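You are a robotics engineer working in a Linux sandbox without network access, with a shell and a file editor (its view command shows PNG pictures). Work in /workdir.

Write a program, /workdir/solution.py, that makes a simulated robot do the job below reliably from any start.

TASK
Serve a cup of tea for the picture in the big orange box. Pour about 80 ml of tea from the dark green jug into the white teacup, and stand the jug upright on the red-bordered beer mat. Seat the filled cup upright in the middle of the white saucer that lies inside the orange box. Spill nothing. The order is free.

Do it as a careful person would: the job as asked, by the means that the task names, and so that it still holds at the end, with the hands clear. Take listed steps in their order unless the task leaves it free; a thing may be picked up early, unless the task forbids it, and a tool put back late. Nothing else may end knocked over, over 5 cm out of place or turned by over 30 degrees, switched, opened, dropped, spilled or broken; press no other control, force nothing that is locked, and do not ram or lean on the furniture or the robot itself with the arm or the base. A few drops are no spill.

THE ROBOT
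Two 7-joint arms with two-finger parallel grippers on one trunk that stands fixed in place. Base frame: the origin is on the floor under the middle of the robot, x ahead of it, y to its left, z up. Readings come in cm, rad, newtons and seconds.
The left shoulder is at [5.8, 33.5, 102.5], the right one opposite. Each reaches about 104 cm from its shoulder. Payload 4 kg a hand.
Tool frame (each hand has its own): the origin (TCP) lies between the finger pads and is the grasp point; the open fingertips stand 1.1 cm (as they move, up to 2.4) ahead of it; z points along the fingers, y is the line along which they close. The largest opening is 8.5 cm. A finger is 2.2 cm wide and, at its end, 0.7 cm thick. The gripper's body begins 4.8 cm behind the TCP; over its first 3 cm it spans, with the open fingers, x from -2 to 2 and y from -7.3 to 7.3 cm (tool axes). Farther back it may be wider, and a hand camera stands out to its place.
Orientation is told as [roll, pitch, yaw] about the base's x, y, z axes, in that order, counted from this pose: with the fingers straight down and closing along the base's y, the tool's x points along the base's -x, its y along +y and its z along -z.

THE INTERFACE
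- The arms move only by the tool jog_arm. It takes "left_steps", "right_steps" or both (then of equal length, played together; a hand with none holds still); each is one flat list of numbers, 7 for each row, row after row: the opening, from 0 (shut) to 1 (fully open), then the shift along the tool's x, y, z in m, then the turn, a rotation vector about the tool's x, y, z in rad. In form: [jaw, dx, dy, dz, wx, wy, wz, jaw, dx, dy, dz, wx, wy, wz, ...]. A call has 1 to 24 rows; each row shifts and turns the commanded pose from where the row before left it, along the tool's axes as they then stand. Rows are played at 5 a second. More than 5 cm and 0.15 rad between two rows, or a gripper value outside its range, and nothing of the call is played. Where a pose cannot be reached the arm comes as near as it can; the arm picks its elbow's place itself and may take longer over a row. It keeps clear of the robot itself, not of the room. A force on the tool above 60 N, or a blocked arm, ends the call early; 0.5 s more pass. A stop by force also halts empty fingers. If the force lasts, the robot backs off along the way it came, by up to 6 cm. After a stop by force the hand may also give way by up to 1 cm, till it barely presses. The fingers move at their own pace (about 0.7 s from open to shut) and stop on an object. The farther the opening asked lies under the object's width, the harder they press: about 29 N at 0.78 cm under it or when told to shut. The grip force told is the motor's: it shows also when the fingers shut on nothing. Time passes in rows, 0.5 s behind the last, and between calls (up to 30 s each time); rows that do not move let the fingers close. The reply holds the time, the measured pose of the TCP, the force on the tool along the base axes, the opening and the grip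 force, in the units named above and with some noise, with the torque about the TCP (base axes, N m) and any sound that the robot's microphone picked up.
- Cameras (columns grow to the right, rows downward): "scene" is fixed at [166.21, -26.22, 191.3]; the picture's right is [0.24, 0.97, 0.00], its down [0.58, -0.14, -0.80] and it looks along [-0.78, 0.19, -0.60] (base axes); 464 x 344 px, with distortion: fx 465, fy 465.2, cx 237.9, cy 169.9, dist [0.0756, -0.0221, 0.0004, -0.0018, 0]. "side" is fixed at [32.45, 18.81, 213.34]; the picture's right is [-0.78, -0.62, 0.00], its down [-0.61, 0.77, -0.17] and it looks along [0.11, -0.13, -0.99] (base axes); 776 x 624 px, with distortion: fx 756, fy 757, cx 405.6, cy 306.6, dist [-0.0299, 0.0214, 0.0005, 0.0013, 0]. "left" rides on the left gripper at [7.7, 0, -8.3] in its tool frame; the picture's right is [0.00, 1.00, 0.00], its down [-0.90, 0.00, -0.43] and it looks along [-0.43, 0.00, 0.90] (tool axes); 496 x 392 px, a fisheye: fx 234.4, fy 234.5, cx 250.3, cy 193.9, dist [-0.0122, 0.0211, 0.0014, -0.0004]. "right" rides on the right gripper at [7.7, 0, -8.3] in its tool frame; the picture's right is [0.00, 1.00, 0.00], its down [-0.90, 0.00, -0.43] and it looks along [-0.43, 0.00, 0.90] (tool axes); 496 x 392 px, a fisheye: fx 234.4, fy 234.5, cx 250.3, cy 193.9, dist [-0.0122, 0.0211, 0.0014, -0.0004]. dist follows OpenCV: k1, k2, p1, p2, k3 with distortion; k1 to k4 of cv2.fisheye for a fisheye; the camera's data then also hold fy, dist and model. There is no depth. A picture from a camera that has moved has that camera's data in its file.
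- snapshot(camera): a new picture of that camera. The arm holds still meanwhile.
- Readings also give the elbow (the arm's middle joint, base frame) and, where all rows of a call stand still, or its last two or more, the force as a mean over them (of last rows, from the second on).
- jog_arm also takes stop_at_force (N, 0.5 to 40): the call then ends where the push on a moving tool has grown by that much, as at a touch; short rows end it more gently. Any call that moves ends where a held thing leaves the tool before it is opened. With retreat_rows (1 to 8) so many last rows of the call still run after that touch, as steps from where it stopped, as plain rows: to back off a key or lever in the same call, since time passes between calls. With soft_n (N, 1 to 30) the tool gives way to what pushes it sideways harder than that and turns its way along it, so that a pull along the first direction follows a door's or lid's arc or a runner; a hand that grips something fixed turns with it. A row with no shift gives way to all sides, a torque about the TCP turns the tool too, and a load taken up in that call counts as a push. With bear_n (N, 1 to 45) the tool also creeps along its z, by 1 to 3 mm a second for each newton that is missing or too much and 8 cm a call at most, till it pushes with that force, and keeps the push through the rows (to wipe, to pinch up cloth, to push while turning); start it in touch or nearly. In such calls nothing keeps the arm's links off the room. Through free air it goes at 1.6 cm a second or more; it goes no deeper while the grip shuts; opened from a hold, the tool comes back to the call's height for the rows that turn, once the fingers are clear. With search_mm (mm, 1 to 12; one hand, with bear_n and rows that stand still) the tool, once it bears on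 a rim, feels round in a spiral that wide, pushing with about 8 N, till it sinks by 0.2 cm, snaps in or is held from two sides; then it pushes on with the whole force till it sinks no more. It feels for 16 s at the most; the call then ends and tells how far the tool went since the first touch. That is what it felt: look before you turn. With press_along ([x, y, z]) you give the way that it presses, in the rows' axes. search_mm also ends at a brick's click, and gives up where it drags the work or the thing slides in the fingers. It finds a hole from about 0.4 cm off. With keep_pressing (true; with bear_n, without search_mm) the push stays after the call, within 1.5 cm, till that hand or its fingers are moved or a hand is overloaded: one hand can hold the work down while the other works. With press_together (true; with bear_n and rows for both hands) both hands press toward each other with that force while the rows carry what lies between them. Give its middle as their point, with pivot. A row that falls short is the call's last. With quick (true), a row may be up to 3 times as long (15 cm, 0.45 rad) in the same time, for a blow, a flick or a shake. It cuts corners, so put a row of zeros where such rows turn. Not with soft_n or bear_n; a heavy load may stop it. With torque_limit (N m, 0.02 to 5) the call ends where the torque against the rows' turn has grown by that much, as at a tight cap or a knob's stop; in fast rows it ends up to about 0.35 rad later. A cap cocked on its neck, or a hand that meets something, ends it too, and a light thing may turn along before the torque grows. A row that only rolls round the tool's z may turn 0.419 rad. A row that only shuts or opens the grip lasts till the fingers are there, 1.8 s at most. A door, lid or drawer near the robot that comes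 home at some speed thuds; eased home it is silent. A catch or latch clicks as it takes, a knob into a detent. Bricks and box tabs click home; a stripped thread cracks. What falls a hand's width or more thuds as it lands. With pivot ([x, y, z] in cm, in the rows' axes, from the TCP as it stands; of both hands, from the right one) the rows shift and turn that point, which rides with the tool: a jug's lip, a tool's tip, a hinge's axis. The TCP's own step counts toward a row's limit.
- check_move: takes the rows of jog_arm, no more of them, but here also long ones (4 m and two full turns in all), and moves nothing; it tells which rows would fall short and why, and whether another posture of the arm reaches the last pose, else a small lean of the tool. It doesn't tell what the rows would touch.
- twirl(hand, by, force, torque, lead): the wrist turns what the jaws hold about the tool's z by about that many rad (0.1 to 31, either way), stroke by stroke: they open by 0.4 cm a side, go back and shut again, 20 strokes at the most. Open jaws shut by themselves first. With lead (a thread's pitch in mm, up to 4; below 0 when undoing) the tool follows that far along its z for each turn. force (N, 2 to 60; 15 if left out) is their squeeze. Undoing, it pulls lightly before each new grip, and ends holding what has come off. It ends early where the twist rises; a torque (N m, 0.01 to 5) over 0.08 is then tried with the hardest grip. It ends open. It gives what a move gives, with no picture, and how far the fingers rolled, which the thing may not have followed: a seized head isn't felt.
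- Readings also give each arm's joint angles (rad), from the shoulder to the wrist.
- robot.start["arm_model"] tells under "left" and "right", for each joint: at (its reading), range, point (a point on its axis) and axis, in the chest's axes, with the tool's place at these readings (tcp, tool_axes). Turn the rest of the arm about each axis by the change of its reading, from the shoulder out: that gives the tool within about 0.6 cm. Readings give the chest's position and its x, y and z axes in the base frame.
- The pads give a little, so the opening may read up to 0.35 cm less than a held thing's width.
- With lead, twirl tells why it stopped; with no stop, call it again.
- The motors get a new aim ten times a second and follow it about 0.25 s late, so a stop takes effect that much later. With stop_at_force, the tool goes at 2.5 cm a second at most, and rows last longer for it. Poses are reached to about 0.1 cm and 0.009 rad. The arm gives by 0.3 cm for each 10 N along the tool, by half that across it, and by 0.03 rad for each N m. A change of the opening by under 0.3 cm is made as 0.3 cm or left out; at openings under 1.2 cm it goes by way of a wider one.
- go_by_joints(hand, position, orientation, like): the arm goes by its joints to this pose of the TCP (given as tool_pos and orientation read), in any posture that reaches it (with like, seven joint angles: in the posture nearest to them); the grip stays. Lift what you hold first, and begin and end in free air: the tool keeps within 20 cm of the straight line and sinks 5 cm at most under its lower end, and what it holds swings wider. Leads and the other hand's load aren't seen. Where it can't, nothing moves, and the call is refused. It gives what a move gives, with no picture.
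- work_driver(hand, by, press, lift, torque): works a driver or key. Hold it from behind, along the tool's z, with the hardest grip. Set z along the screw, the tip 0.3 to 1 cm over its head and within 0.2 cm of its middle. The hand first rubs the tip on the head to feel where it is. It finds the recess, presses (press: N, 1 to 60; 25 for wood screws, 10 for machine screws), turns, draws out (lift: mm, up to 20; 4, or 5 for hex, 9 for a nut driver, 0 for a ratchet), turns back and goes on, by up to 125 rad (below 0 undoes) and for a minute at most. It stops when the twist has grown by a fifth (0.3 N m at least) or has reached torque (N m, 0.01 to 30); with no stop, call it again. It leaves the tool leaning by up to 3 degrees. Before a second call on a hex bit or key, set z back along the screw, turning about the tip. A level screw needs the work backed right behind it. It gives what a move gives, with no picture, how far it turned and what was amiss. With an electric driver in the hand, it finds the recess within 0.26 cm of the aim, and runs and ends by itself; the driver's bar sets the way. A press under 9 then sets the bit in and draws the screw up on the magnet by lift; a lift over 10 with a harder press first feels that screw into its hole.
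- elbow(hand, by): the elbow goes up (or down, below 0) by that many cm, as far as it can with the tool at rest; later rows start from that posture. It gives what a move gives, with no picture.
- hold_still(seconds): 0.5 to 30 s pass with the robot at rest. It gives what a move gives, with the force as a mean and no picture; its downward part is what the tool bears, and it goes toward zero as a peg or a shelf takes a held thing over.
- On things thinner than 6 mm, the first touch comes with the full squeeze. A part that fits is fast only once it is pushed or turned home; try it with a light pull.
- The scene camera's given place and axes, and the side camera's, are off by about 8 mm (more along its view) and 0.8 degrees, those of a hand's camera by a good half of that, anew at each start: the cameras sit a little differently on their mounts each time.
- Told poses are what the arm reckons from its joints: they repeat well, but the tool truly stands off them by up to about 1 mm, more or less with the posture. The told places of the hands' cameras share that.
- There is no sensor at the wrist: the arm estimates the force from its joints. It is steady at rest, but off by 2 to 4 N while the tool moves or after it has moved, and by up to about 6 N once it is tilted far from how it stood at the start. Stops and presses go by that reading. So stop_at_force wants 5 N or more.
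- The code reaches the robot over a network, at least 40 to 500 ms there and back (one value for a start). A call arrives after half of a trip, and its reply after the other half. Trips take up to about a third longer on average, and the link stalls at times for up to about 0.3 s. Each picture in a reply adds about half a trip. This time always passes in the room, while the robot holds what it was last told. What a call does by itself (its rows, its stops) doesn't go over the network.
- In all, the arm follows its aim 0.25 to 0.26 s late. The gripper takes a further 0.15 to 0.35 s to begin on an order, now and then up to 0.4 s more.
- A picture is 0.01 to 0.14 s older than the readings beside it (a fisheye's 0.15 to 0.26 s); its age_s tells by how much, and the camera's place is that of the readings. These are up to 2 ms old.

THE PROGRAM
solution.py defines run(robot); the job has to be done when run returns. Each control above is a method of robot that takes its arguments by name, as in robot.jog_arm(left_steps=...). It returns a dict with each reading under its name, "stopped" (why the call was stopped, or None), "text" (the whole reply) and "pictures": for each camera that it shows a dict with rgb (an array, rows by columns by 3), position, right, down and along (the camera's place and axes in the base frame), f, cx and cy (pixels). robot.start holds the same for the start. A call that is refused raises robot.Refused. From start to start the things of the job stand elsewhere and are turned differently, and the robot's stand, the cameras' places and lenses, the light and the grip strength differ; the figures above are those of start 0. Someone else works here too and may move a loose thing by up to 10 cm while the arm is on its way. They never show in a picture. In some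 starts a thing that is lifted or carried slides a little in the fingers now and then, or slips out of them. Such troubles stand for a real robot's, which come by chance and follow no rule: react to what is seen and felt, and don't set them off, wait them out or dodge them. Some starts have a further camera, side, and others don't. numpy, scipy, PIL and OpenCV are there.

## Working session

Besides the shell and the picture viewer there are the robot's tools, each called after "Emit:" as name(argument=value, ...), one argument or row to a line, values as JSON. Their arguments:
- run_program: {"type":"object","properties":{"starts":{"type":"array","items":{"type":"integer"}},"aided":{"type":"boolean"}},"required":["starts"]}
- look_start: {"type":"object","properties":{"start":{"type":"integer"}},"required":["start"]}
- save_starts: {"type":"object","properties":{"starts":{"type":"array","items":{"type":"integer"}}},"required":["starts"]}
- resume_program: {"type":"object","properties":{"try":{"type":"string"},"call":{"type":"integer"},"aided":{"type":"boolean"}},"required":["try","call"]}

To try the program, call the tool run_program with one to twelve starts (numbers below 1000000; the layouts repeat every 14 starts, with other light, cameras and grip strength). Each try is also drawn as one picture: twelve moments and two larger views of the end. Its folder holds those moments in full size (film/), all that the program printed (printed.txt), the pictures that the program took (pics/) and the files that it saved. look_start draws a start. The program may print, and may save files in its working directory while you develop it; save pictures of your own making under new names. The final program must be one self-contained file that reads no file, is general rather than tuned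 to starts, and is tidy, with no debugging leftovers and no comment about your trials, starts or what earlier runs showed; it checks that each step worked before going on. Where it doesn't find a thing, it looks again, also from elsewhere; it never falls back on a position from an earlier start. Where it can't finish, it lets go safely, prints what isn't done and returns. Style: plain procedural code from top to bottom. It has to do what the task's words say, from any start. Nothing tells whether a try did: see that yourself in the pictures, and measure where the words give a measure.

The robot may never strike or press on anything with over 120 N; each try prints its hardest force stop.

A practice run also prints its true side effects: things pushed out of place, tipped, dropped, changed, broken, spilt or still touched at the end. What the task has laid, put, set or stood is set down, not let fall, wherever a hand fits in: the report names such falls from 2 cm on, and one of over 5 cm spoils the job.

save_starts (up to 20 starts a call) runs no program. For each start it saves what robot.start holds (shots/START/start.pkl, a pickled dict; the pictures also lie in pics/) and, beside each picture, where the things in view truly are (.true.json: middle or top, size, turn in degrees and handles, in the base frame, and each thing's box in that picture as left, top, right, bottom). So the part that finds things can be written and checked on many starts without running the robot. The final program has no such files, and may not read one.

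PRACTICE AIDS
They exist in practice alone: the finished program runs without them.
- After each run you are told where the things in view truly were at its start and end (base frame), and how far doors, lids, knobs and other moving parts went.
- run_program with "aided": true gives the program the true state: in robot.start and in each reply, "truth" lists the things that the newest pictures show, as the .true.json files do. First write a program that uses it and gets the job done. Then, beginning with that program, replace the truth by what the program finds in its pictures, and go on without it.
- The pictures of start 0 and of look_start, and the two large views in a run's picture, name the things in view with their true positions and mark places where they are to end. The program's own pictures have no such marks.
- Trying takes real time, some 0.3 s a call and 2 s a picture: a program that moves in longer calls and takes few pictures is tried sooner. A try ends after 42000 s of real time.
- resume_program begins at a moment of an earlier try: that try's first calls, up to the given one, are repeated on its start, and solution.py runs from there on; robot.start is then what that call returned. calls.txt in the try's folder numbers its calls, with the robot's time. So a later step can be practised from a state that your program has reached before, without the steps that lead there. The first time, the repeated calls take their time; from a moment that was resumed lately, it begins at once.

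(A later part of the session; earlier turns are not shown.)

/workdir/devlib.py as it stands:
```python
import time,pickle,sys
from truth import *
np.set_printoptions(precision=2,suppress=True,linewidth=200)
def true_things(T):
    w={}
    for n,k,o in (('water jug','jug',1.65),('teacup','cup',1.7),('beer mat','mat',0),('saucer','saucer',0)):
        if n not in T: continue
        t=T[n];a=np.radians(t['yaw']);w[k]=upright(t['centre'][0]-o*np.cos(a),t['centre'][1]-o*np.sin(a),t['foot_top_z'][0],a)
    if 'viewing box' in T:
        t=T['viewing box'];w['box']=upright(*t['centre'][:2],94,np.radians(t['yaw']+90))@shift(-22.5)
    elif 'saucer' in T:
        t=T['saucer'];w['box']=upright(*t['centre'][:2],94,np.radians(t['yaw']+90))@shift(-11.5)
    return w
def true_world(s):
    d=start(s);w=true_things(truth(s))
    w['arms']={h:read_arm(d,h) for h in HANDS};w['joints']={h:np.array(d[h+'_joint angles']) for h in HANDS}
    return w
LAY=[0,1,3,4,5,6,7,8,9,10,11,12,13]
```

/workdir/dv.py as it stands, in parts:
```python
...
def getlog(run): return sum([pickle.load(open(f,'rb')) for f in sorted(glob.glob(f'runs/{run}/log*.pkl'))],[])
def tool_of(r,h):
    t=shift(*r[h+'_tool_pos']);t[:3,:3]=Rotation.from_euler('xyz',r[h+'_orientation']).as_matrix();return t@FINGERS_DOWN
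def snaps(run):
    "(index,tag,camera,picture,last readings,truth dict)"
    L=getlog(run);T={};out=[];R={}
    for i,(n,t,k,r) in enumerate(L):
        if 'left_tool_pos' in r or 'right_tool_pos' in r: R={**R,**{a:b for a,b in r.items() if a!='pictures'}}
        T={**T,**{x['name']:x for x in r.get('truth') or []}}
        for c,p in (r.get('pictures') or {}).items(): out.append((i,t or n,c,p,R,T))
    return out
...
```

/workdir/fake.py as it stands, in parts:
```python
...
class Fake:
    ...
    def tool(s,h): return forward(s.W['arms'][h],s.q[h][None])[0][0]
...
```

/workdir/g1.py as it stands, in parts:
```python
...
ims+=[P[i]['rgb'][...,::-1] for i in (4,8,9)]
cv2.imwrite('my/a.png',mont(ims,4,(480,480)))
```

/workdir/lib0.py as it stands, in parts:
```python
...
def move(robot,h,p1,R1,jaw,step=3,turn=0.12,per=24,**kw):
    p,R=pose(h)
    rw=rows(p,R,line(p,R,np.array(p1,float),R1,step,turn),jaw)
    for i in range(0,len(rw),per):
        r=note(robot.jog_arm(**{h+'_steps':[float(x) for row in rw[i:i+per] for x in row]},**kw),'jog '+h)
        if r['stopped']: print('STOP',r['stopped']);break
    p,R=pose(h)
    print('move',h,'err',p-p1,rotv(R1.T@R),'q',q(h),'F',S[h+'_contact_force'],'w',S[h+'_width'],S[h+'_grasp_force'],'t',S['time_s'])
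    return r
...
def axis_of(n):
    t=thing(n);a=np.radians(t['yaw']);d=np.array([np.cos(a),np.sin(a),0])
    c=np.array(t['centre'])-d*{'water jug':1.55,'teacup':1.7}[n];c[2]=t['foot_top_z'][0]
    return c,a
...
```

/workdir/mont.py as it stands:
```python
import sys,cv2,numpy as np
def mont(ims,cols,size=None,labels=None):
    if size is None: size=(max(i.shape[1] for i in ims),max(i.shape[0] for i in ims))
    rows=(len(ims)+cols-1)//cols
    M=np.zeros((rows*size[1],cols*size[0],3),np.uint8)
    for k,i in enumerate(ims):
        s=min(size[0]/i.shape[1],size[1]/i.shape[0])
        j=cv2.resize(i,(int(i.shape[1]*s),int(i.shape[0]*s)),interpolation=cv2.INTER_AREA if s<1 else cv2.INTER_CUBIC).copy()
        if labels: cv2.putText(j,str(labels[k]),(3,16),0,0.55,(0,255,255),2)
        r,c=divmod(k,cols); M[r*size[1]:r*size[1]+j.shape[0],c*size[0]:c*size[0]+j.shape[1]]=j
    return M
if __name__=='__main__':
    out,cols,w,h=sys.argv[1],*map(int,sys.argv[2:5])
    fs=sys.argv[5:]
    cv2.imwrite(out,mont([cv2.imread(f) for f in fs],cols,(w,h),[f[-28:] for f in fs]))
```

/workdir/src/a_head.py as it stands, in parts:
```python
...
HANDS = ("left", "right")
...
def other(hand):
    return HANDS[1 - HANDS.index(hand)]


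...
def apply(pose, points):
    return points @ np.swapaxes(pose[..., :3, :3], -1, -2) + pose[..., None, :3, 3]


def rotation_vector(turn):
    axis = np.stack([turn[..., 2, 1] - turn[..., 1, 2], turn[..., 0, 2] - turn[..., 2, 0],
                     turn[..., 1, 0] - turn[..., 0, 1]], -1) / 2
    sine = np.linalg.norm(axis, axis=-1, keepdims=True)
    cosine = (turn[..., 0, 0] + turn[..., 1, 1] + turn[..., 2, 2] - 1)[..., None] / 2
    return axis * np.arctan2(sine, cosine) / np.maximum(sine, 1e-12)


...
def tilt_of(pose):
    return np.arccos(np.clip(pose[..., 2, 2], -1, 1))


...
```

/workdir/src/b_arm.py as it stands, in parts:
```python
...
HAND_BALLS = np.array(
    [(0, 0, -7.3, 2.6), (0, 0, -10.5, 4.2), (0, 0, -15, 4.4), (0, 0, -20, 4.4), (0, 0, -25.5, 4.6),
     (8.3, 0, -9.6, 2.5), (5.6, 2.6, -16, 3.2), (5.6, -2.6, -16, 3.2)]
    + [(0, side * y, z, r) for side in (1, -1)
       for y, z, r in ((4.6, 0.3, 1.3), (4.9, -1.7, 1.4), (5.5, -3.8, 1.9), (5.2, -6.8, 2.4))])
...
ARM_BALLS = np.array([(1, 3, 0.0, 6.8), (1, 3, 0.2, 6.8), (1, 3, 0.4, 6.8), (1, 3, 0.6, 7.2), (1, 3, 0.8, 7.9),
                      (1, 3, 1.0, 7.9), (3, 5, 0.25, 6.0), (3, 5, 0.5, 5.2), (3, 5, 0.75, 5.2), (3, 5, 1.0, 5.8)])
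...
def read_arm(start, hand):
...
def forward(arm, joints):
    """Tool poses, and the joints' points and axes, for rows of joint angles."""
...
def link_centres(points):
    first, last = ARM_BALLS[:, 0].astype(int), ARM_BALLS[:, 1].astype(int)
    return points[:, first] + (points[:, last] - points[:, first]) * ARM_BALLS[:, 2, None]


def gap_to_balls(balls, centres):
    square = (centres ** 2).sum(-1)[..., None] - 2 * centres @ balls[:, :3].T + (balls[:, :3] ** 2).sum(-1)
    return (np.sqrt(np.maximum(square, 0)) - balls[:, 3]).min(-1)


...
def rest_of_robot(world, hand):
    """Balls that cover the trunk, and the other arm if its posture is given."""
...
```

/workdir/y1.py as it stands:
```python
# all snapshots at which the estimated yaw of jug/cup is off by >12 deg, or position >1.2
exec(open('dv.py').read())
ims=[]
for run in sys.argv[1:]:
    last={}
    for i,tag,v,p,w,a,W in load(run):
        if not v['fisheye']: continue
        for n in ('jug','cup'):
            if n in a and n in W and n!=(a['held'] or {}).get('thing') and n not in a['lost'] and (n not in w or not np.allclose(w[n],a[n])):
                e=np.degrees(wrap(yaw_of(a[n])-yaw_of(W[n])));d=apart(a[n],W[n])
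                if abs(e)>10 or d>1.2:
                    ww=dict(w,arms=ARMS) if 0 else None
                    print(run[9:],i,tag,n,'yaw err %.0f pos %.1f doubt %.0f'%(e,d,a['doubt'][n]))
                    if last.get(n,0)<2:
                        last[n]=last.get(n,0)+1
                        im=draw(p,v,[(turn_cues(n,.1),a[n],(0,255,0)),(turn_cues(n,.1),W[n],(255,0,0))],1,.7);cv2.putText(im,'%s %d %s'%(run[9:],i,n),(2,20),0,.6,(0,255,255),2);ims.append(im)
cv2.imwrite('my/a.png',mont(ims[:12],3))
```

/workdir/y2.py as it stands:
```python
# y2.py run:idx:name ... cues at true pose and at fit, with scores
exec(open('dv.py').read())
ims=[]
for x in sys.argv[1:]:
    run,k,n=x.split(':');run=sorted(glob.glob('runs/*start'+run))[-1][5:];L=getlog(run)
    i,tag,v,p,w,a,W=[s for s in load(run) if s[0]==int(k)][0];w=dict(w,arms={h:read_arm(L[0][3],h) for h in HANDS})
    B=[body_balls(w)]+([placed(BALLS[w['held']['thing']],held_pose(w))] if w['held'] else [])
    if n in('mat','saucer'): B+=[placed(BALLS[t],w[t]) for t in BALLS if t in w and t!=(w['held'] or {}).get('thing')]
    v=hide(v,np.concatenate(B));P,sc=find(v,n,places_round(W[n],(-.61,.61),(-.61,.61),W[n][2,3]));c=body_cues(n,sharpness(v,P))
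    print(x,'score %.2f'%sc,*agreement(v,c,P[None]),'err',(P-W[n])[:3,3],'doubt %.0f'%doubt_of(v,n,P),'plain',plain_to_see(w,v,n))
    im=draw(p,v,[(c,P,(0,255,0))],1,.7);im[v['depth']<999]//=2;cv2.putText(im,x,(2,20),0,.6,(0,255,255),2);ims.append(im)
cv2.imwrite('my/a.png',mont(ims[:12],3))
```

```bash
cd /workdir; export OMP_NUM_THREADS=1; cat tl.py; python tl.py 021_start228 236 266 all | cut -c1-260
```

```text
exec(open('dv.py').read())
L=getlog(sys.argv[1]);a,b=(int(x) for x in (sys.argv[2:4] or (0,9999)));T={};t=0
for i,(n,tag,k,r,w) in enumerate(L[:-1]):
    T.update({x['name']:x for x in r.get('truth') or []});t=r.get('time_s',t)
    if not a<=i<b: continue
    o=''
    if n=='snapshot':
        W=true_things(T);v=L[i+1][4];held=(v.get('held') or {}).get('thing')
        for m in ('jug','cup','mat','saucer','box'):
            if m in v and m in W and m!=held: o+=' %s %.1f,%.1f,%d'%(m[0]+'?'*(m in v['lost']),*(v[m]-W[m])[:2,3],np.degrees(wrap(yaw_of(v[m])-yaw_of(W[m]))) if m in('jug','cup','box') else 0)
        o+=' ml %.0f tip %.0f'%(v['ml'],np.degrees(v['tipped']))
        if held: o+=' slid %.1f w %.2f'%(v['held']['slid'],v['width'][v['hand']])
    if n=='snapshot' or r['stopped'] or len(sys.argv)>4: print(i,t,n[:4],tag,r['stopped'] or '',o)
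236 457.1 jog_ put/set_down stopped in row 14 (right hand): the force on the tool changed by as much as was asked; the commanded pose now lies on the row's line, as far along as the tool got 
237 459.2 jog_ put/set_down/set_jaw  
238 462.1 jog_ put  
239 462.1 snap put   j 0.0,-0.1,0 c -0.0,0.0,0 m -0.0,0.1,0 s -0.4,0.5,0 b 0.0,-0.1,0 ml 82 tip 70
240 473.7 go_b pick/travel/swing  
241 476.0 go_b pick/travel/swing  
242 479.0 go_b pick/travel/swing  
243 481.3 go_b pick/travel/swing  
244 483.7 go_b pick/travel/swing  
245 485.9 go_b pick/travel/swing  
246 485.9 snap pick/look_round/check_box/fixed_view   j 0.0,-0.1,0 c -0.0,0.0,0 m -0.0,0.1,0 s -0.4,0.5,0 b 0.0,-0.1,0 ml 82 tip 70
247 485.9 snap pick/look_round   j 0.0,-0.1,0 c 0.0,0.0,0 m -0.0,0.1,0 s -0.4,0.5,0 b 0.1,-0.2,0 ml 82 tip 70
248 488.3 jog_ pick  
249 491.1 jog_ pick  
250 491.1 snap pick   j 0.0,-0.1,0 c 0.1,-0.0,0 m -0.0,0.1,0 s -0.4,0.5,0 b 0.1,-0.2,0 ml 82 tip 70
251 494.6 jog_ pick  
252 496.7 jog_ pick/set_jaw  
253 496.7 snap pick   j 0.0,-0.1,0 m -0.0,0.1,0 s -0.4,0.5,0 b 0.1,-0.2,0 ml 82 tip 70 slid 0.0 w 8.09
254 498.5 jog_ pick  
255 498.5 snap carry/look_round/check_box/fixed_view   j 0.0,-0.1,0 m -0.0,0.1,0 s -0.4,0.5,0 b 0.1,-0.2,0 ml 82 tip 70 slid 0.0 w 8.09
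256 498.5 snap carry/look_round   j 0.0,-0.1,0 m -0.0,0.1,0 s -0.4,0.5,0 b 0.1,-0.2,0 ml 82 tip 70 slid 0.0 w 8.09
257 500.8 jog_ carry stopped in row 4 (right hand): the held thing left the tool; the commanded pose is now the measured one 
258 506.2 jog_ let_go/set_down  
259 510.6 jog_ let_go/set_down stopped in row 19 (right hand): the force on the tool changed by as much as was asked; the commanded pose now lies on the row's line, as far along as the tool got 
260 512.0 jog_ let_go/set_down stopped in row 3 (right hand): the force on the tool changed by as much as was asked; the commanded pose now lies on the row's line, as far along as the tool got 
261 519.5 jog_ let_go/set_down/set_jaw  
262 522.7 jog_ let_go  
263 524.9 go_b survey/look_at/travel/swing  
264 528.5 go_b survey/look_at/travel/swing  
265 531.9 go_b survey/look_at/travel/swing  
```

View /workdir/runs/021_start228/film.png

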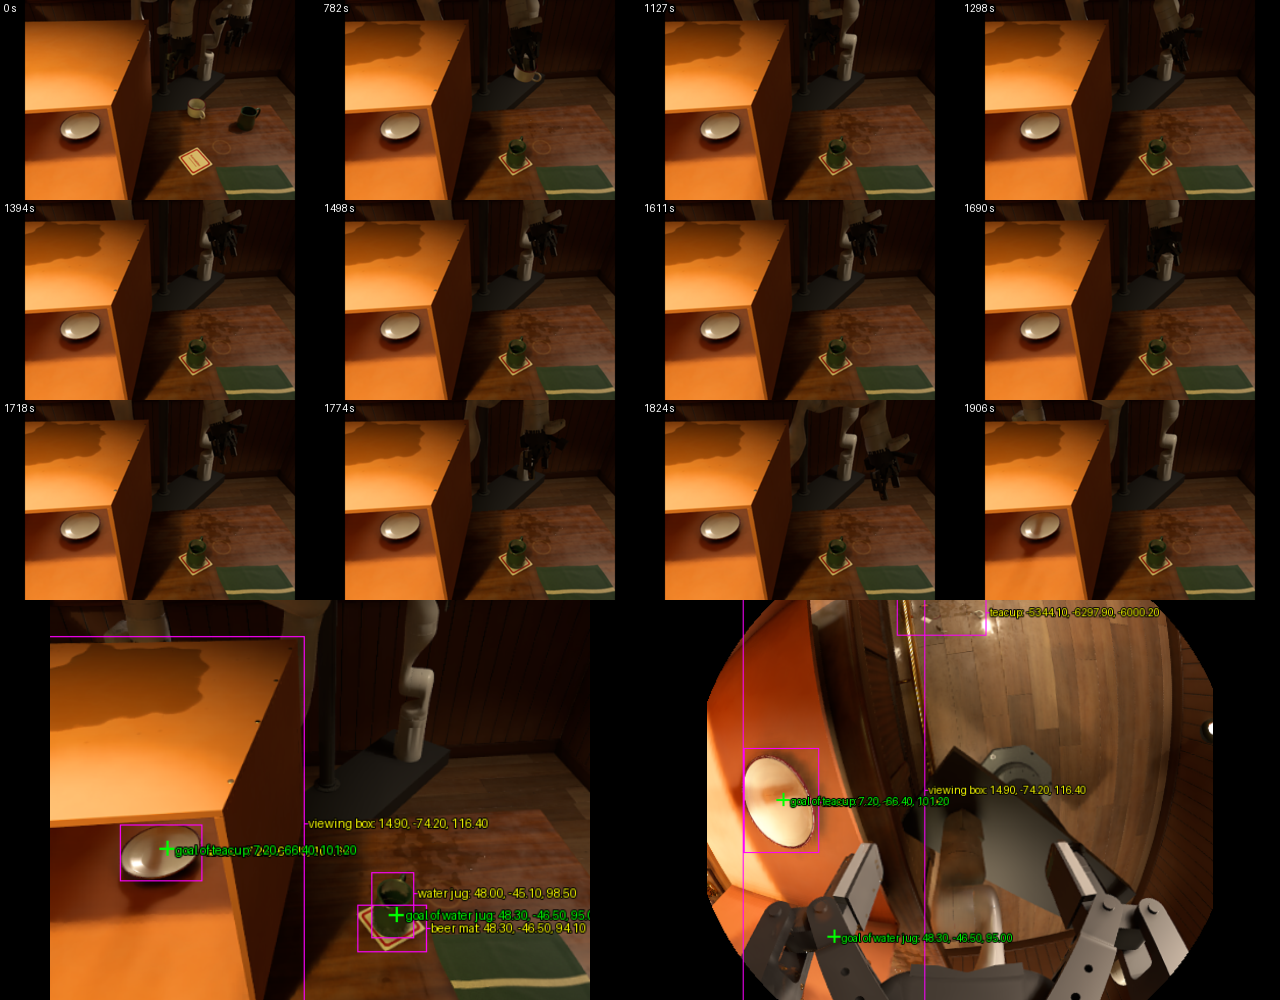

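```bash
cd /workdir && export OMP_NUM_THREADS=1; cat > u1.py <<'E'
# u1.py RUN a b thing: readings and the thing in the tool frame
exec(open('dv.py').read())
L=getlog(sys.argv[1]);a,b=int(sys.argv[2]),int(sys.argv[3]);nm={'cup':'teacup','jug':'water jug'}[sys.argv[4]];ims=[]
for i in range(a,b):
    n,tag,k,r,w=L[i];h=w['hand'];T={x['name']:x for x in r.get('truth') or []};o=''
    if h+'_width' in r: o='w %.2f g %.0f F %s z %.2f'%(r[h+'_width'],r[h+'_grasp_force'],np.array(r[h+'_contact_force']),r[h+'_tool_pos'][2])
    if nm in T:
        t=T[nm];P=true_things(T)[sys.argv[4]];tl=L[i+1][4]['tool'][h];G=np.linalg.inv(P)@tl
        o+=' | foot %.2f tilt %s tcp-in-thing %s head %.0f lean %.0f'%(P[2,3],t.get('tilt'),G[:3,3],np.degrees(np.arctan2(G[1,2],G[0,2])),np.degrees(np.arccos(-G[2,2])))
    print(i,tag[-22:],o,(r['stopped'] or '')[:50])
    if n=='snapshot' and k['camera']==h:
        im=np.ascontiguousarray(r['pictures'][h]['rgb'][...,::-1]);cv2.putText(im,str(i),(2,20),0,.6,(0,255,255),2);ims.append(im)
cv2.imwrite('my/a.png',mont(ims[:9],3))
E
python u1.py 021_start228 249 276 cup
```

```text
249 pick w 8.53 g 0 F [0.4 0.8 2.5] z 101.67 | foot 94.00 tilt 0 tcp-in-thing [-3.46  0.96  7.67] head -15 lean 44 
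250 pick  | foot 94.00 tilt 0 tcp-in-thing [-3.46  0.96  7.67] head -15 lean 44 
251 pick w 8.53 g 0 F [-1.2  1.3  4.5] z 98.32 | foot 94.00 tilt 0 tcp-in-thing [-0.33  0.15  4.32] head -15 lean 44 
252 pick/set_jaw w 8.09 g 22 F [-1.1  0.8  4.1] z 98.37 | foot 94.00 tilt 0 tcp-in-thing [-0.42  0.15  4.37] head -16 lean 44 
253 pick  | foot 94.00 tilt 0 tcp-in-thing [-0.42  0.15  4.37] head -16 lean 44 
254 pick w 8.09 g 22 F [0.1 0.5 0.1] z 99.82 | foot 95.40 tilt 0 tcp-in-thing [-0.42  0.09  4.42] head -16 lean 44 
255 d/check_box/fixed_view  | foot 95.40 tilt 0 tcp-in-thing [-0.42  0.09  4.42] head -16 lean 44 
256 carry/look_round  | foot 95.40 tilt 0 tcp-in-thing [-0.42  0.09  4.42] head -16 lean 44 
257 carry w 6.71 g 2 F [-1.   1.5  2.7] z 104.15 | foot 94.00 tilt 0 tcp-in-thing [ 0.16 -0.08 10.15] head -19 lean 44 stopped in row 4 (right hand): the held thing left
258 let_go/set_down w 0.00 g 19 F [0.7 0.  3.5] z 101.25 | foot 94.00 tilt 0 tcp-in-thing [ 0.26 -0.11  7.25] head -19 lean 44 
259 let_go/set_down w 0.00 g 18 F [1.7 0.2 1.8] z 99.41 | foot 94.00 tilt 0 tcp-in-thing [ 0.26 -0.03  5.41] head -19 lean 44 stopped in row 19 (right hand): the force on the t
260 let_go/set_down w 0.00 g 18 F [1.8 0.2 1.6] z 99.42 | foot 94.00 tilt 0 tcp-in-thing [ 0.24 -0.04  5.42] head -19 lean 44 stopped in row 3 (right hand): the force on the to
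261 et_go/set_down/set_jaw w 4.11 g 0 F [-2.9  0.2 12. ] z 99.75 | foot 94.00 tilt 1 tcp-in-thing [ 0.33 -0.06  5.75] head -17 lean 43 
262 let_go w 4.29 g 0 F [-1.5  0.2  1. ] z 106.65 | foot 100.70 tilt 2 tcp-in-thing [ 0.2  -0.04  5.95] head -18 lean 44 
263 y/look_at/travel/swing w 4.29 g 0 F [ 0.2 -2.2  1.7] z 122.47 | foot 114.70 tilt 46 tcp-in-thing [-0.17 -1.82  7.77] head 25 lean 62 
264 y/look_at/travel/swing w 4.29 g 0 F [ 0.5 -0.2  0.2] z 120.69 | foot 113.40 tilt 24 tcp-in-thing [ 0.06 -1.07  7.29] head 8 lean 47 
265 y/look_at/travel/swing w 4.29 g 0 F [0.1 0.5 0.5] z 120.17 | foot 113.00 tilt 13 tcp-in-thing [ 0.6  -0.67  7.17] head -4 lean 32 
266 y/look_at/travel/swing w 4.29 g 0 F [-1.   1.   0.3] z 121.97 | foot 113.60 tilt 22 tcp-in-thing [ 1.27 -0.67  8.37] head -5 lean 21 
267 y/look_at/travel/swing w 4.29 g 0 F [ 1.3 -0.2 -2.4] z 123.61 | foot 115.00 tilt 25 tcp-in-thing [ 1.54 -0.49  8.61] head -16 lean 16 
268 y/look_at/travel/swing w 4.29 g 0 F [ 1.6 -0.1 -0.8] z 125.21 | foot 116.30 tilt 29 tcp-in-thing [ 1.71 -0.45  8.91] head -20 lean 12 
269 d/check_box/fixed_view  | foot 116.40 tilt 29 tcp-in-thing [ 1.73 -0.59  8.81] head -20 lean 12 
270 vey/look_at/look_round  | foot 116.40 tilt 29 tcp-in-thing [ 1.73 -0.59  8.81] head -20 lean 12 
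271 y/look_at/travel/swing w 4.29 g 0 F [-0.2 -1.1  1.1] z 122.54 | foot 114.70 tilt 17 tcp-in-thing [ 1.07 -0.48  7.84] head -13 lean 24 
272 y/look_at/travel/swing w 4.29 g 0 F [ 0.5  0.5 -0.2] z 122.45 | foot 115.00 tilt 14 tcp-in-thing [ 1.01 -0.26  7.45] head -18 lean 27 
273 d/check_box/fixed_view  | foot 115.00 tilt 14 tcp-in-thing [ 0.91 -0.27  7.45] head -18 lean 27 
274 vey/look_at/look_round  | foot 115.00 tilt 14 tcp-in-thing [ 0.91 -0.27  7.45] head -18 lean 27 
275 y/look_at/travel/swing w 4.29 g 0 F [ 2.4 -0.5 -0.5] z 122.43 | foot 115.00 tilt 14 tcp-in-thing [ 0.97 -0.28  7.43] head -18 lean 27 
```

View /workdir/my/a.png

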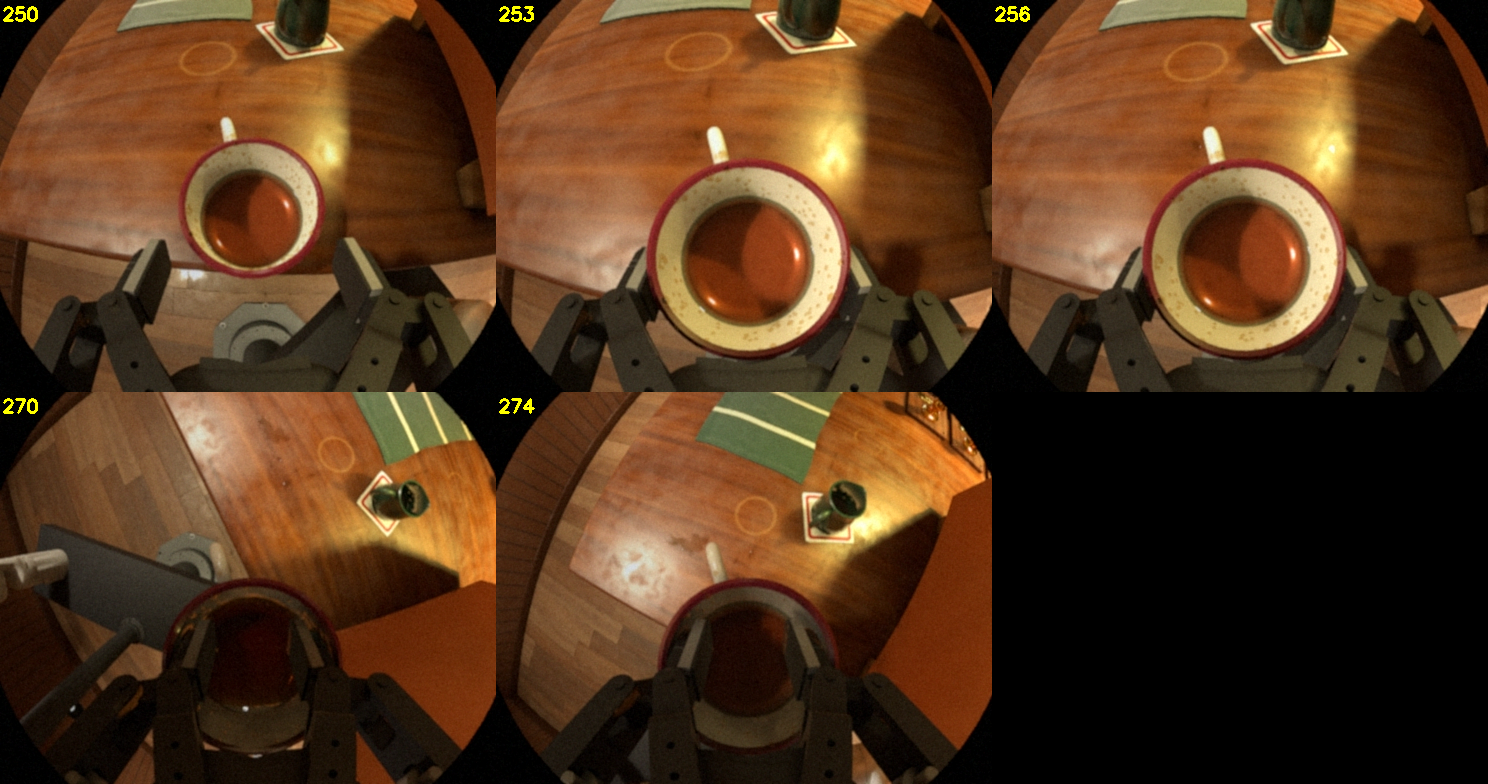

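```bash
cd /workdir && export OMP_NUM_THREADS=1; cat > u2.py <<'E'
# per hold: how the thing sits in the hand at first and last, width change, what ended it
exec(open('dv.py').read())
for run in sys.argv[1:]:
    L=getlog(run);cur=None
    for i,(n,tag,k,r,w) in enumerate(L[:-1]):
        H=L[i+1][4].get('held');T={x['name']:x for x in r.get('truth') or []};W=true_things(T)
        if H and H['thing'] in W and 'set_down' not in tag and 'let_go' not in tag:
            t=T[{'cup':'teacup','jug':'water jug'}[H['thing']]];a=L[i+1][4];E=a['tool'][H['hand']]@np.linalg.inv(H['grasp'])
            if cur is None: cur=dict(i=i,n=H['thing'],g=r.get(H['hand']+'_grasp_force'),lean=np.degrees(np.arccos(-H['grasp'][2,2])),rows=[])
            cur['rows'].append((i,tag,np.degrees(tilt_of(E)),t['tilt'],(np.linalg.inv(E)@W[H['thing']])[:3,3],a['width'][H['hand']],a['ml']))
        if cur and ('set_down' in tag or 'let_go' in tag):
            f,l=cur['rows'][0],cur['rows'][-1];u=[x for x in cur['rows'] if x[2]<5][-1]
            print(run[9:],cur['i'],cur['n'],'grip',cur['g'],'lean %.0f'%cur['lean'],'first',f[4],'w %.2f'%f[5],'| last upright',u[0],u[4],'| end',l[0],l[1][:12],'tip %.0f/%d w %.2f ml %.0f'%(l[2],l[3],l[5],l[6]),'ABORT' if 'let_go' in tag else '');cur=None
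E
python u2.py $(cd runs; ls -d 021_*) | cut -c1-220
```

```text
224 35 jug grip 31.8 lean 12 first [ 0.14 -0.06 -0.01] w 6.60 | last upright 49 [ 0.04 -0.01 -0.37] | end 49 put tip 0/0 w 6.53 ml 0 
224 63 jug grip 31.6 lean 27 first [0.14 0.07 0.01] w 6.53 | last upright 97 [ 0.1   0.02 -0.17] | end 97 carry/look_r tip 0/1 w 6.43 ml 0 ABORT
224 115 jug grip 31.5 lean 30 first [-0.04 -0.01 -0.09] w 6.53 | last upright 129 [-0.07 -0.03 -0.22] | end 129 put tip 0/1 w 6.53 ml 0 
224 145 jug grip 31.6 lean 33 first [-0.09 -0.05 -0.07] w 6.48 | last upright 149 [-0.16 -0.01 -1.61] | end 149 carry/look_r tip 0/0 w 6.24 ml 0 ABORT
224 164 jug grip 32.2 lean 33 first [-0.04  0.02 -0.02] w 6.53 | last upright 220 [ 0.   -0.02 -0.21] | end 220 put tip 0/1 w 6.48 ml 83 
224 243 cup grip 31.8 lean 44 first [-0.12 -0.   -0.08] w 8.09 | last upright 278 [-0.09 -0.08 -0.04] | end 278 put tip 0/3 w 7.92 ml 83 
225 44 jug grip 34.1 lean 33 first [-0.17 -0.02 -0.06] w 6.52 | last upright 100 [-0.11 -0.04 -0.09] | end 100 put tip 0/0 w 6.48 ml 82 
225 124 cup grip 34.8 lean 44 first [-0.06  0.07 -0.02] w 8.08 | last upright 168 [ 0.01 -0.01 -0.07] | end 168 put tip 0/0 w 8.08 ml 82 
228 43 jug grip 23.2 lean 33 first [ 0.06  0.08 -0.02] w 6.53 | last upright 60 [-0.03  0.   -0.09] | end 60 put tip 0/0 w 6.53 ml 0 
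228 82 jug grip 22.8 lean 33 first [-0.02  0.05  0.03] w 6.53 | last upright 131 [ 0.07 -0.02 -0.38] | end 131 carry/look_r tip 0/2 w 6.40 ml 82 ABORT
228 152 jug grip 23.5 lean 27 first [-0.16  0.04 -0.04] w 6.60 | last upright 159 [-0.4  -0.02 -0.76] | end 159 carry/look_r tip 0/1 w 6.45 ml 82 ABORT
228 177 jug grip 22.8 lean 33 first [-0.07 -0.07 -0.  ] w 6.40 | last upright 191 [-0.15 -0.05 -0.59] | end 191 put tip 0/1 w 6.32 ml 82 
228 204 jug grip 23.0 lean 33 first [0.3  0.06 0.02] w 6.55 | last upright 211 [ 0.56  0.08 -0.49] | end 211 carry/look_r tip 0/2 w 6.40 ml 82 ABORT
228 227 jug grip 22.6 lean 33 first [-0.26 -0.02 -0.12] w 6.60 | last upright 235 [-0.24 -0.08 -0.24] | end 235 put tip 0/2 w 6.60 ml 82 
228 252 cup grip 22.4 lean 44 first [ 0.01 -0.01  0.  ] w 8.09 | last upright 257 [-0.59  0.16 -5.78] | end 257 carry tip 0/0 w 6.71 ml 82 ABORT
229 40 jug grip 21.9 lean 38 first [-0.13  0.06 -0.09] w 6.36 | last upright 102 [-0.19  0.01 -0.13] | end 102 put tip 0/0 w 6.36 ml 83 
229 127 cup grip 21.7 lean 44 first [-0.15 -0.01 -0.05] w 7.92 | last upright 168 [-0.09 -0.05 -0.08] | end 168 put tip 0/0 w 7.92 ml 83 
230 40 jug grip 40.1 lean 33 first [-0.06 -0.06 -0.08] w 6.60 | last upright 108 [-0.07 -0.03 -0.09] | end 108 put tip 0/0 w 6.60 ml 84 
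230 130 cup grip 40.6 lean 44 first [-0.09 -0.02 -0.06] w 8.08 | last upright 159 [-0.07  0.01 -0.05] | end 159 put tip 0/0 w 8.08 ml 84 
231 36 jug grip 35.1 lean 33 first [-0.1  -0.03 -0.03] w 6.51 | last upright 65 [-0.04  0.   -0.1 ] | end 67 pour tip 25/24 w 6.39 ml 0 ABORT
231 87 jug grip 34.9 lean 33 first [-0.21 -0.12  0.03] w 6.51 | last upright 122 [-0.12  0.03 -0.21] | end 122 pour tip 0/1 w 6.39 ml 76 ABORT
231 139 jug grip 34.9 lean 12 first [-0.11 -0.04 -0.1 ] w 6.60 | last upright 153 [-0.12 -0.05 -0.52] | end 153 put tip 0/1 w 6.51 ml 76 
231 168 cup grip 35.0 lean 44 first [-0.   -0.09 -0.05] w 8.04 | last upright 206 [-0.01 -0.13 -0.24] | end 206 put tip 0/1 w 8.01 ml 76 
232 42 jug grip 31.9 lean 33 first [-0.16 -0.   -0.02] w 6.38 | last upright 101 [-0.15  0.03 -0.08] | end 101 put tip 0/0 w 6.38 ml 78 
232 120 cup grip 31.7 lean 44 first [-0.22 -0.02 -0.05] w 8.09 | last upright 158 [-0.15  0.02 -0.17] | end 158 put tip 0/0 w 8.09 ml 78 
233 57 cup grip 42.5 lean 32 first [-0.12  0.02  0.01] w 8.03 | last upright 65 [-0.18  0.01 -0.02] | end 65 put tip 0/0 w 8.03 ml 0 
233 78 jug grip 42.8 lean 38 first [-0.09 -0.06 -0.01] w 6.48 | last upright 146 [-0.08 -0.08 -0.11] | end 146 put tip 1/1 w 6.48 ml 78 
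233 160 cup grip 42.4 lean 44 first [-0.19  0.07 -0.07] w 8.08 | last upright 198 [-0.19 -0.04 -0.07] | end 198 put tip 0/0 w 8.08 ml 78 
234 46 cup grip 29.4 lean 32 first [ 0.05  0.   -0.09] w 8.12 | last upright 57 [ 0.06 -0.   -0.11] | end 57 put tip 0/0 w 8.12 ml 0 
234 83 jug grip 28.0 lean 38 first [ 0.01 -0.04 -0.08] w 6.44 | last upright 148 [ 0.05  0.01 -0.16] | end 148 put tip 0/1 w 6.44 ml 80 
234 164 cup grip 28.6 lean 44 first [ 0.02  0.07 -0.01] w 7.92 | last upright 208 [ 0.08 -0.04  0.04] | end 208 put tip 0/3 w 7.95 ml 80 
235 48 jug grip 22.7 lean 27 first [-0.11  0.01  0.  ] w 6.44 | last upright 80 [-0.19 -0.1  -0.04] | end 97 pour tip 62/60 w 6.34 ml 0 ABORT
235 118 jug grip 22.7 lean 12 first [-0.09  0.07 -0.25] w 6.60 | last upright 129 [-0.1   0.03 -0.4 ] | end 129 put tip 0/1 w 6.53 ml 0 
235 142 jug grip 22.0 lean 27 first [-0.16 -0.04 -0.13] w 6.57 | last upright 152 [ 0.24  0.09 -1.63] | end 152 carry/look_r tip 0/0 w 6.17 ml 0 ABORT
235 171 jug grip 22.6 lean 33 first [-0.05 -0.04  0.02] w 6.53 | last upright 201 [-0.02 -0.04 -0.05] | end 201 put tip 0/0 w 6.53 ml 78 
235 218 cup grip 22.4 lean 58 first [-0.04  0.03 -0.09] w 8.09 | last upright 256 [-0.07  0.04 -0.54] | end 256 put tip 0/2 w 8.05 ml 78 
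236 37 jug grip 32.1 lean 38 first [-0.13 -0.08  0.02] w 6.48 | last upright 50 [-0.06 -0.09 -0.42] | end 50 carry/look_r tip 0/2 w 6.36 ml 0 ABORT
236 69 jug grip 31.4 lean 38 first [-0.03  0.    0.01] w 6.43 | last upright 113 [-0.03  0.   -0.05] | end 113 put tip 0/1 w 6.40 ml 83 
236 128 cup grip 31.7 lean 44 first [-0.23 -0.09 -0.06] w 8.08 | last upright 166 [-0.37 -0.11 -0.19] | end 166 put tip 0/1 w 8.04 ml 83 
237 60 cup grip 19.8 lean 44 first [ 0.07 -0.08 -0.03] w 8.08 | last upright 71 [ 0.13 -0.03 -0.39] | end 71 put tip 0/2 w 8.03 ml 0 
237 95 jug grip 20.0 lean 27 first [-0.25 -0.09  0.02] w 6.53 | last upright 154 [-0.07  0.09 -1.18] | end 154 pour tip 0/1 w 6.27 ml 83 ABORT
237 177 jug grip 20.2 lean 10 first [ 0.07  0.13 -0.13] w 6.53 | last upright 191 [-0.03  0.3  -0.18] | end 191 put tip 0/0 w 6.53 ml 83 
237 213 jug grip 19.7 lean 45 first [ 0.08 -0.12 -0.01] w 6.43 | last upright 227 [ 0.07 -0.18 -0.13] | end 227 put tip 0/1 w 6.43 ml 83 
237 250 jug grip 19.7 lean 10 first [ 0.12  0.12 -0.02] w 6.53 | last upright 264 [ 0.08  0.15 -0.39] | end 264 put tip 0/1 w 6.48 ml 83 
237 283 cup grip 19.2 lean 44 first [-0.25  0.16 -0.08] w 8.08 | last upright 321 [ 0.04  0.33 -0.49] | end 321 put tip 0/2 w 7.92 ml 83 
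```

```bash
cd /workdir && export OMP_NUM_THREADS=1; cat q9.py | head -20; python q9.py $(cd runs; ls -d 021_*) | cut -c1-200 | head -30; python y1.py $(cd runs; ls -d 021_* | grep -v 228) | cut -c1-200 | head -30
```

```text
exec(open('dv.py').read())
for run in sys.argv[1:]:
    L=getlog(run);T={};t=0;o=[]
    for i,(n,tag,k,r,w) in enumerate(L[:-1]):
        t=r.get('time_s',t)
        for x in r.get('truth') or []:
            p=np.r_[x['centre'][:2],x.get('yaw',0)];nm=x['name']
            held={'jug':'water jug','cup':'teacup'}.get(((w or {}).get('held') or {}).get('thing'))
            if nm in T and nm!=held and T[nm][2]!=nm and np.abs(p-T[nm][0])[:2].max()>.3: o.append('%s %s calls %d-%d t=%.0f %s'%(nm,(p-T[nm][0]).round(1),T[nm][1],i,t,tag))
            T[nm]=(p,i,held)
    print(run,[x for x in o])
021_start224 []
021_start225 []
021_start228 ['teacup [ 11.5  -2.  -26. ] calls 262-263 t=525 survey/look_at/travel/swing', 'teacup [-5.1  3.5 19. ] calls 263-264 t=528 survey/look_at/travel/swing', 'teacup [-6.8  5.8 24. ] calls 26
021_start229 []
021_start230 []
021_start231 []
021_start232 []
021_start233 []
021_start234 []
021_start235 []
021_start236 []
021_start237 ['teacup [-0.7  4.4  0. ] calls 47-48 t=144 pick', 'teacup [-0.7  4.5  0. ] calls 48-49 t=148 pick']
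224 282 put cup yaw err -10 pos 0.1 doubt 20
231 17 survey/look_at/look_round jug yaw err 13 pos 0.3 doubt 54
233 26 survey/look_at/look_round cup yaw err -138 pos 0.1 doubt 46
234 221 survey/look_at/look_round jug yaw err -2 pos 1.9 doubt 33
235 161 survey/look_at/look_round jug yaw err -11 pos 0.2 doubt 32
```

```bash
cd /workdir && export OMP_NUM_THREADS=1; cat > u3.py <<'E'
exec(open('dv.py').read())
n_=0
for run in sys.argv[1:]:
    L=getlog(run);arms={h:read_arm(L[0][3],h) for h in HANDS}
    for i,(n,tag,k,r,w) in enumerate(L[:-1]):
        if 'heard' in r['text']: print(run,i,tag,{a:b for a,b in r.items() if not a.startswith(('left','right','chest','text','truth','pictures'))})
        if n=='go_by_joints':
            h=k['hand'];n_+=1;q=np.array(r[h+'_joint angles']);e=np.linalg.norm(forward(arms[h],np.array(k['like'])[None])[1][0,3]-r[h+'_elbow'])
            if e>2.5: print(run[4:],i,tag[:20],h,'miss %.1f'%e,'from',w['joints'][h],'\n      like',np.array(k['like']),'got',q)
print(n_, arms['left']['low'],arms['left']['high'],arms['right']['low'],arms['right']['high'])
E
python u3.py $(cd runs; ls -d 02[01]_*) | cut -c1-200; python y2.py 234:221:jug 220:296:jug 233:26:cup
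```

```text
start210 41 pick/travel/swing left miss 3.7 from [ 0.99 -0.34 -0.12  1.07  0.81  0.91 -1.28] 
      like [ 1.27 -0.76  0.23  0.44  1.34  1.34 -1.36] got [ 1.14 -0.74  0.59  0.45  0.88  1.23 -1.3 ]
start215 215 pick/travel/swing right miss 4.9 from [ 0.46 -0.4   1.25  1.97 -0.55  0.98  1.43] 
      like [ 0.61 -0.03  1.59  1.95 -0.83  1.19  1.56] got [ 0.67 -0.15  1.53  1.95 -0.71  1.07  1.45]
start217 8 survey/look_at/take_ right miss 27.8 from [ 0.31 -0.11 -0.58  1.13 -0.14  1.38  1.9 ] 
      like [ 0.28 -0.73  0.    0.99  0.27  1.48  2.08] got [-0.93 -0.45  0.76  1.01 -1.32  1.97  2.87]
start223 237 carry/swing right miss 5.5 from [-0.45 -1.03  0.18  1.58  0.11  1.8   0.13] 
      like [-0.54 -1.04  0.52  1.69  0.11  1.7   0.54] got [-0.67 -0.97  0.6   1.69  0.03  1.69  0.71]
start223 319 pick/travel/swing right miss 2.7 from [ 2.06  0.2   2.11  1.81  0.32  0.97 -1.5 ] 
      like [ 2.2   0.16  1.92  2.01  0.56  1.05 -1.53] got [ 2.11  0.23  1.89  2.01  0.49  1.01 -1.44]
start223 401 survey/look_at/trave right miss 3.0 from [-0.62 -0.9   1.54  1.33 -0.1   1.89  1.9 ] 
      like [-0.31 -0.88  1.19  0.84  0.5   1.67  2.4 ] got [-0.34 -0.81  1.37  0.84  0.32  1.64  2.5 ]
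start228 27 survey/look_at/trave right miss 2.7 from [-1.99 -0.46  0.72  2.01 -0.39  1.36  1.24] 
      like [-2.1  -0.43  0.79  2.16 -0.59  1.52  1.86] got [-2.   -0.48  0.82  2.16 -0.56  1.47  1.79]
021_start228 391 survey/look_at/travel/swing {'stopped': None, 'time_s': 838.0, 'heard': 'crash, thud'}
start236 27 pick/travel/swing left miss 15.3 from [ 1.17 -0.23 -0.1   1.38  1.09  0.84 -0.98] 
      like [ 1.47 -0.61  0.06  1.26  1.49  0.78 -0.49] got [ 0.81 -0.57  0.16  1.26  0.46  0.36  0.04]
1998 [-3.05 -2.2  -3.05  0.2  -3.05 -2.04 -3.05] [3.05 2.2  3.05 2.53 3.05 2.04 3.05] [-3.05 -2.2  -3.05  0.2  -3.05 -2.04 -3.05] [3.05 2.2  3.05 2.53 3.05 2.04 3.05]
234:221:jug score 0.34 [[0.2  0.36 0.56 0.8 ]] [[1. 1. 1. 1.]] err [-0.17 -0.35  0.  ] doubt 34 plain True
220:296:jug score 0.43 [[0.3  0.55 0.54 0.8 ]] [[1. 1. 1. 1.]] err [-1.64 -0.64  0.  ] doubt 34 plain TrueTraceback (most recent call last):
  File "/workdir/y2.py", line 10, in <module>
    print(x,'score %.2f'%sc,*agreement(v,c,P[None]),'err',(P-W[n])[:3,3],'doubt %.0f'%doubt_of(v,n,P),'plain',plain_to_see(w,v,n))
                                                                                                              ~~~~~~~~~~~~^^^^^^^
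  File "<string>", line 72, in plain_to_see
KeyError: 'cup'
```

View /workdir/my/a.png

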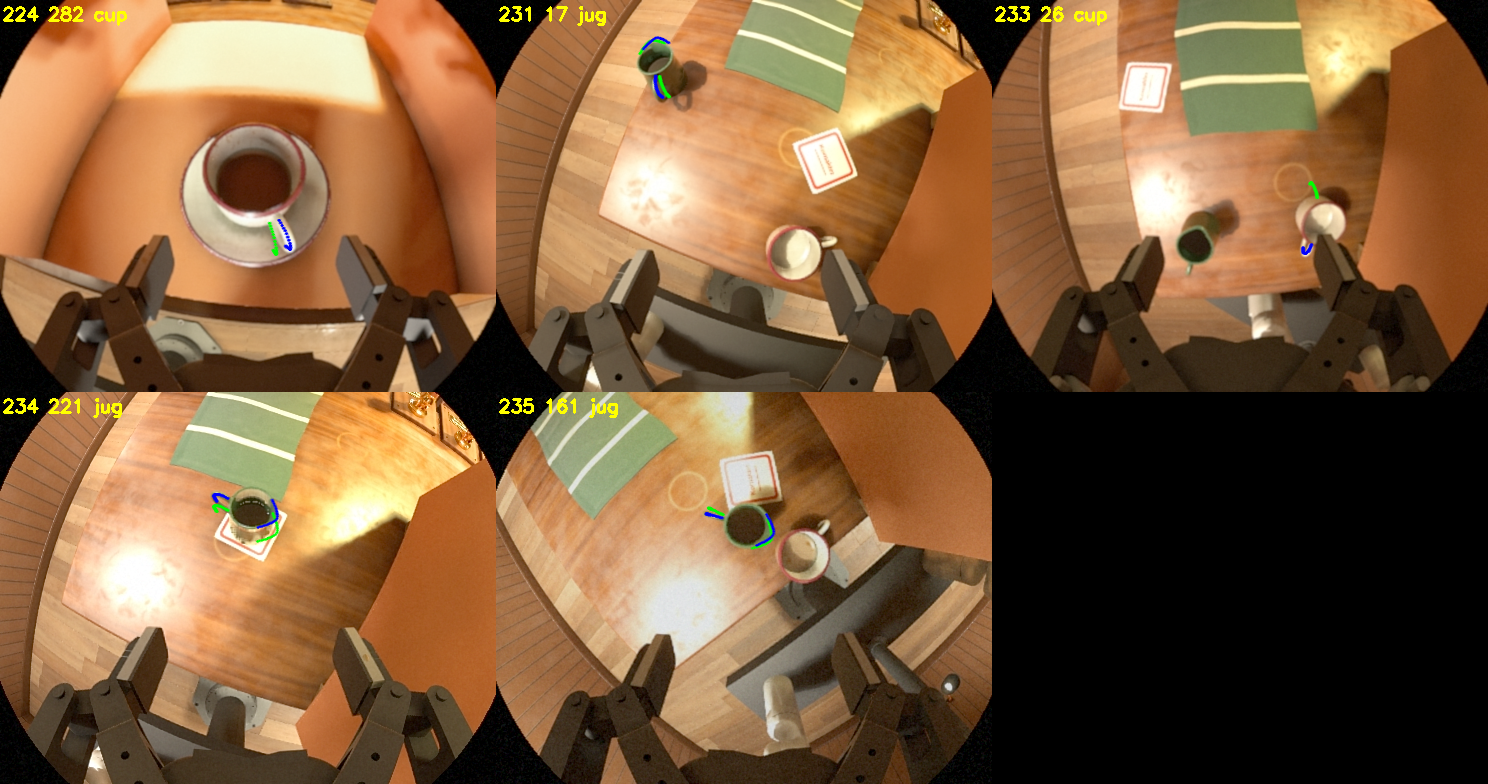

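```bash
cd /workdir && export OMP_NUM_THREADS=1; cat > u4.py <<'E'
exec(open('dv.py').read())
import re
R=[]
def feat(w,arms,h,a,b):
    q=a+(b-a)*np.linspace(0,1,12)[:,None];t,p,_=forward(arms[h],q);ww=dict(w,arms=arms);rb=rest_of_robot(ww,h);nt=len(arms[h]['trunk'])
    C=np.concatenate([link_centres(p)[:,1:],apply(t,HAND_BALLS[:,:3])],1);r=np.r_[ARM_BALLS[1:,3],HAND_BALLS[:,3]]
    return [*t[-1,:3,3],t[-1,2,2],*p[-1,3],(gap_to_balls(rb[:nt],C)-r).min(),(gap_to_balls(rb[nt:],C)-r).min(),np.linalg.norm((t[-1]-t[0])[:3,3]),np.linalg.norm(rotation_vector(t[-1]@np.linalg.inv(t[0]))),min(t[0,2,3],t[-1,2,3])-t[:,2,3].min()]
for run in sys.argv[1:]:
    L=getlog(run);arms={h:read_arm(L[0][3],h) for h in HANDS}
    for i,(n,tag,k,r,w) in enumerate(L[:-1]):
        if n=='go_by_joints':
            h=k['hand'];e=np.linalg.norm(forward(arms[h],np.array(k['like'])[None])[1][0,3]-r[h+'_elbow']);R.append([e,h=='left',*feat(w,arms,h,w['joints'][h],np.array(k['like']))])
    for m in re.finditer(r'REFUSED \[(\d+)\] (\S+) .*?\[(.*?)\] \[(.*?)\]',open(f'runs/{run}/printed.txt').read()):
        w=L[int(m[1])][4];h=w['hand'] if 'take_turn' not in m[2] else other(w['hand']);R.append([99,h=='left',*feat(w,arms,h,w['joints'][h],np.array(m[4].split(),float))])
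R=np.array(R);np.save('/tmp/gbj.npy',R);np.set_printoptions(precision=1)
print('miss left tool(3) point elbow(3) trunk other dist turn sink');print(R[R[:,0]>2.4]);print(np.percentile(R,[1,5,25,50,75,95,99],axis=0))
for z in (140,150,160,170,180): print(z,(R[:,4]>z).sum(),(R[R[:,4]>z,0]>10).sum())
E
python u4.py $(cd runs; ls -d 02[01]_*) | cut -c1-200
```

```text
miss left tool(3) point elbow(3) trunk other dist turn sink
[[  3.7   1.   26.1  81.2 166.8   0.1  -2.2  60.8 133.   17.   38.7  70.5   1.2   0. ]
 [  4.9   0.   43.4 -49.  111.3  -0.7   6.3 -34.3 144.6  17.4  45.6   5.6   0.2   0. ]
 [ 27.8   0.   17.3 -38.5 159.2  -0.2 -20.9 -41.3 133.8  12.3  23.6  49.4   1.1   0. ]
 [  5.5   0.    0.6 -47.  123.6  -0.7 -25.3 -15.  124.2   9.1  39.1   9.1   0.    0. ]
 [  2.7   0.   41.7 -35.2 107.8  -0.8   2.8 -26.2 143.9   7.6  34.4  10.2   0.5   0. ]
 [  3.    0.  -35.8 -64.3 129.9  -0.7 -24.9 -24.1 129.6   7.3  35.8  24.    1.1   0. ]
 [ 99.    0.   54.   -7.3 155.8  -0.3  11.4 -14.9 140.1   7.1  23.3  35.2   0.4   0. ]
 [  2.7   0.   -1.7 -50.9 113.9  -0.6  14.  -17.8 140.9   8.3  25.7   6.9   0.5   0.4]
 [ 99.    0.  -41.6 -79.3 158.1  -0.1  -2.1 -38.1 143.5  13.   37.9  50.7   0.7   0. ]
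 [ 99.    0.   43.3 -10.9 190.1   0.9  23.6  -9.9 132.9  12.9  23.4  59.3   0.8   0. ]
 [ 15.3   1.   31.3  27.3 177.9   0.5   4.2  57.1 136.9   8.   21.8  36.9   0.7   0. ]
 [ 99.    0.    6.5 -50.9 175.8   0.4 -20.5 -44.9 132.9  10.7  42.2  16.    0.9   0. ]]
[[  0.    0.  -45.9 -89.7 107.5  -1.  -24.8 -47.  126.4   6.5   6.    1.9   0.    0. ]
 [  0.1   0.  -23.6 -73.8 108.3  -1.  -13.7 -38.9 134.9   7.5  10.9   4.3   0.1   0. ]
 [  0.1   0.   12.6 -45.7 115.6  -1.    0.5 -30.2 141.8  10.2  30.5   9.    0.4   0. ]
 [  0.2   0.   33.9 -14.7 122.1  -0.8   6.  -17.9 143.7  12.9  37.4  15.9   0.6   0. ]
 [  0.4   1.   46.1  29.6 130.8  -0.6  12.4  31.9 144.2  16.5  42.4  26.    0.8   0. ]
 [  0.9   1.   59.4  64.8 164.9   0.   23.6  42.1 144.5  25.6  50.5  43.6   1.1   0. ]
 [  1.8   1.   68.8  74.  177.5   0.4  30.6  53.  144.6  27.5  52.9  58.2   1.4   0.3]]
140 388 6
150 290 6
160 158 3
170 53 3
180 19 1
```

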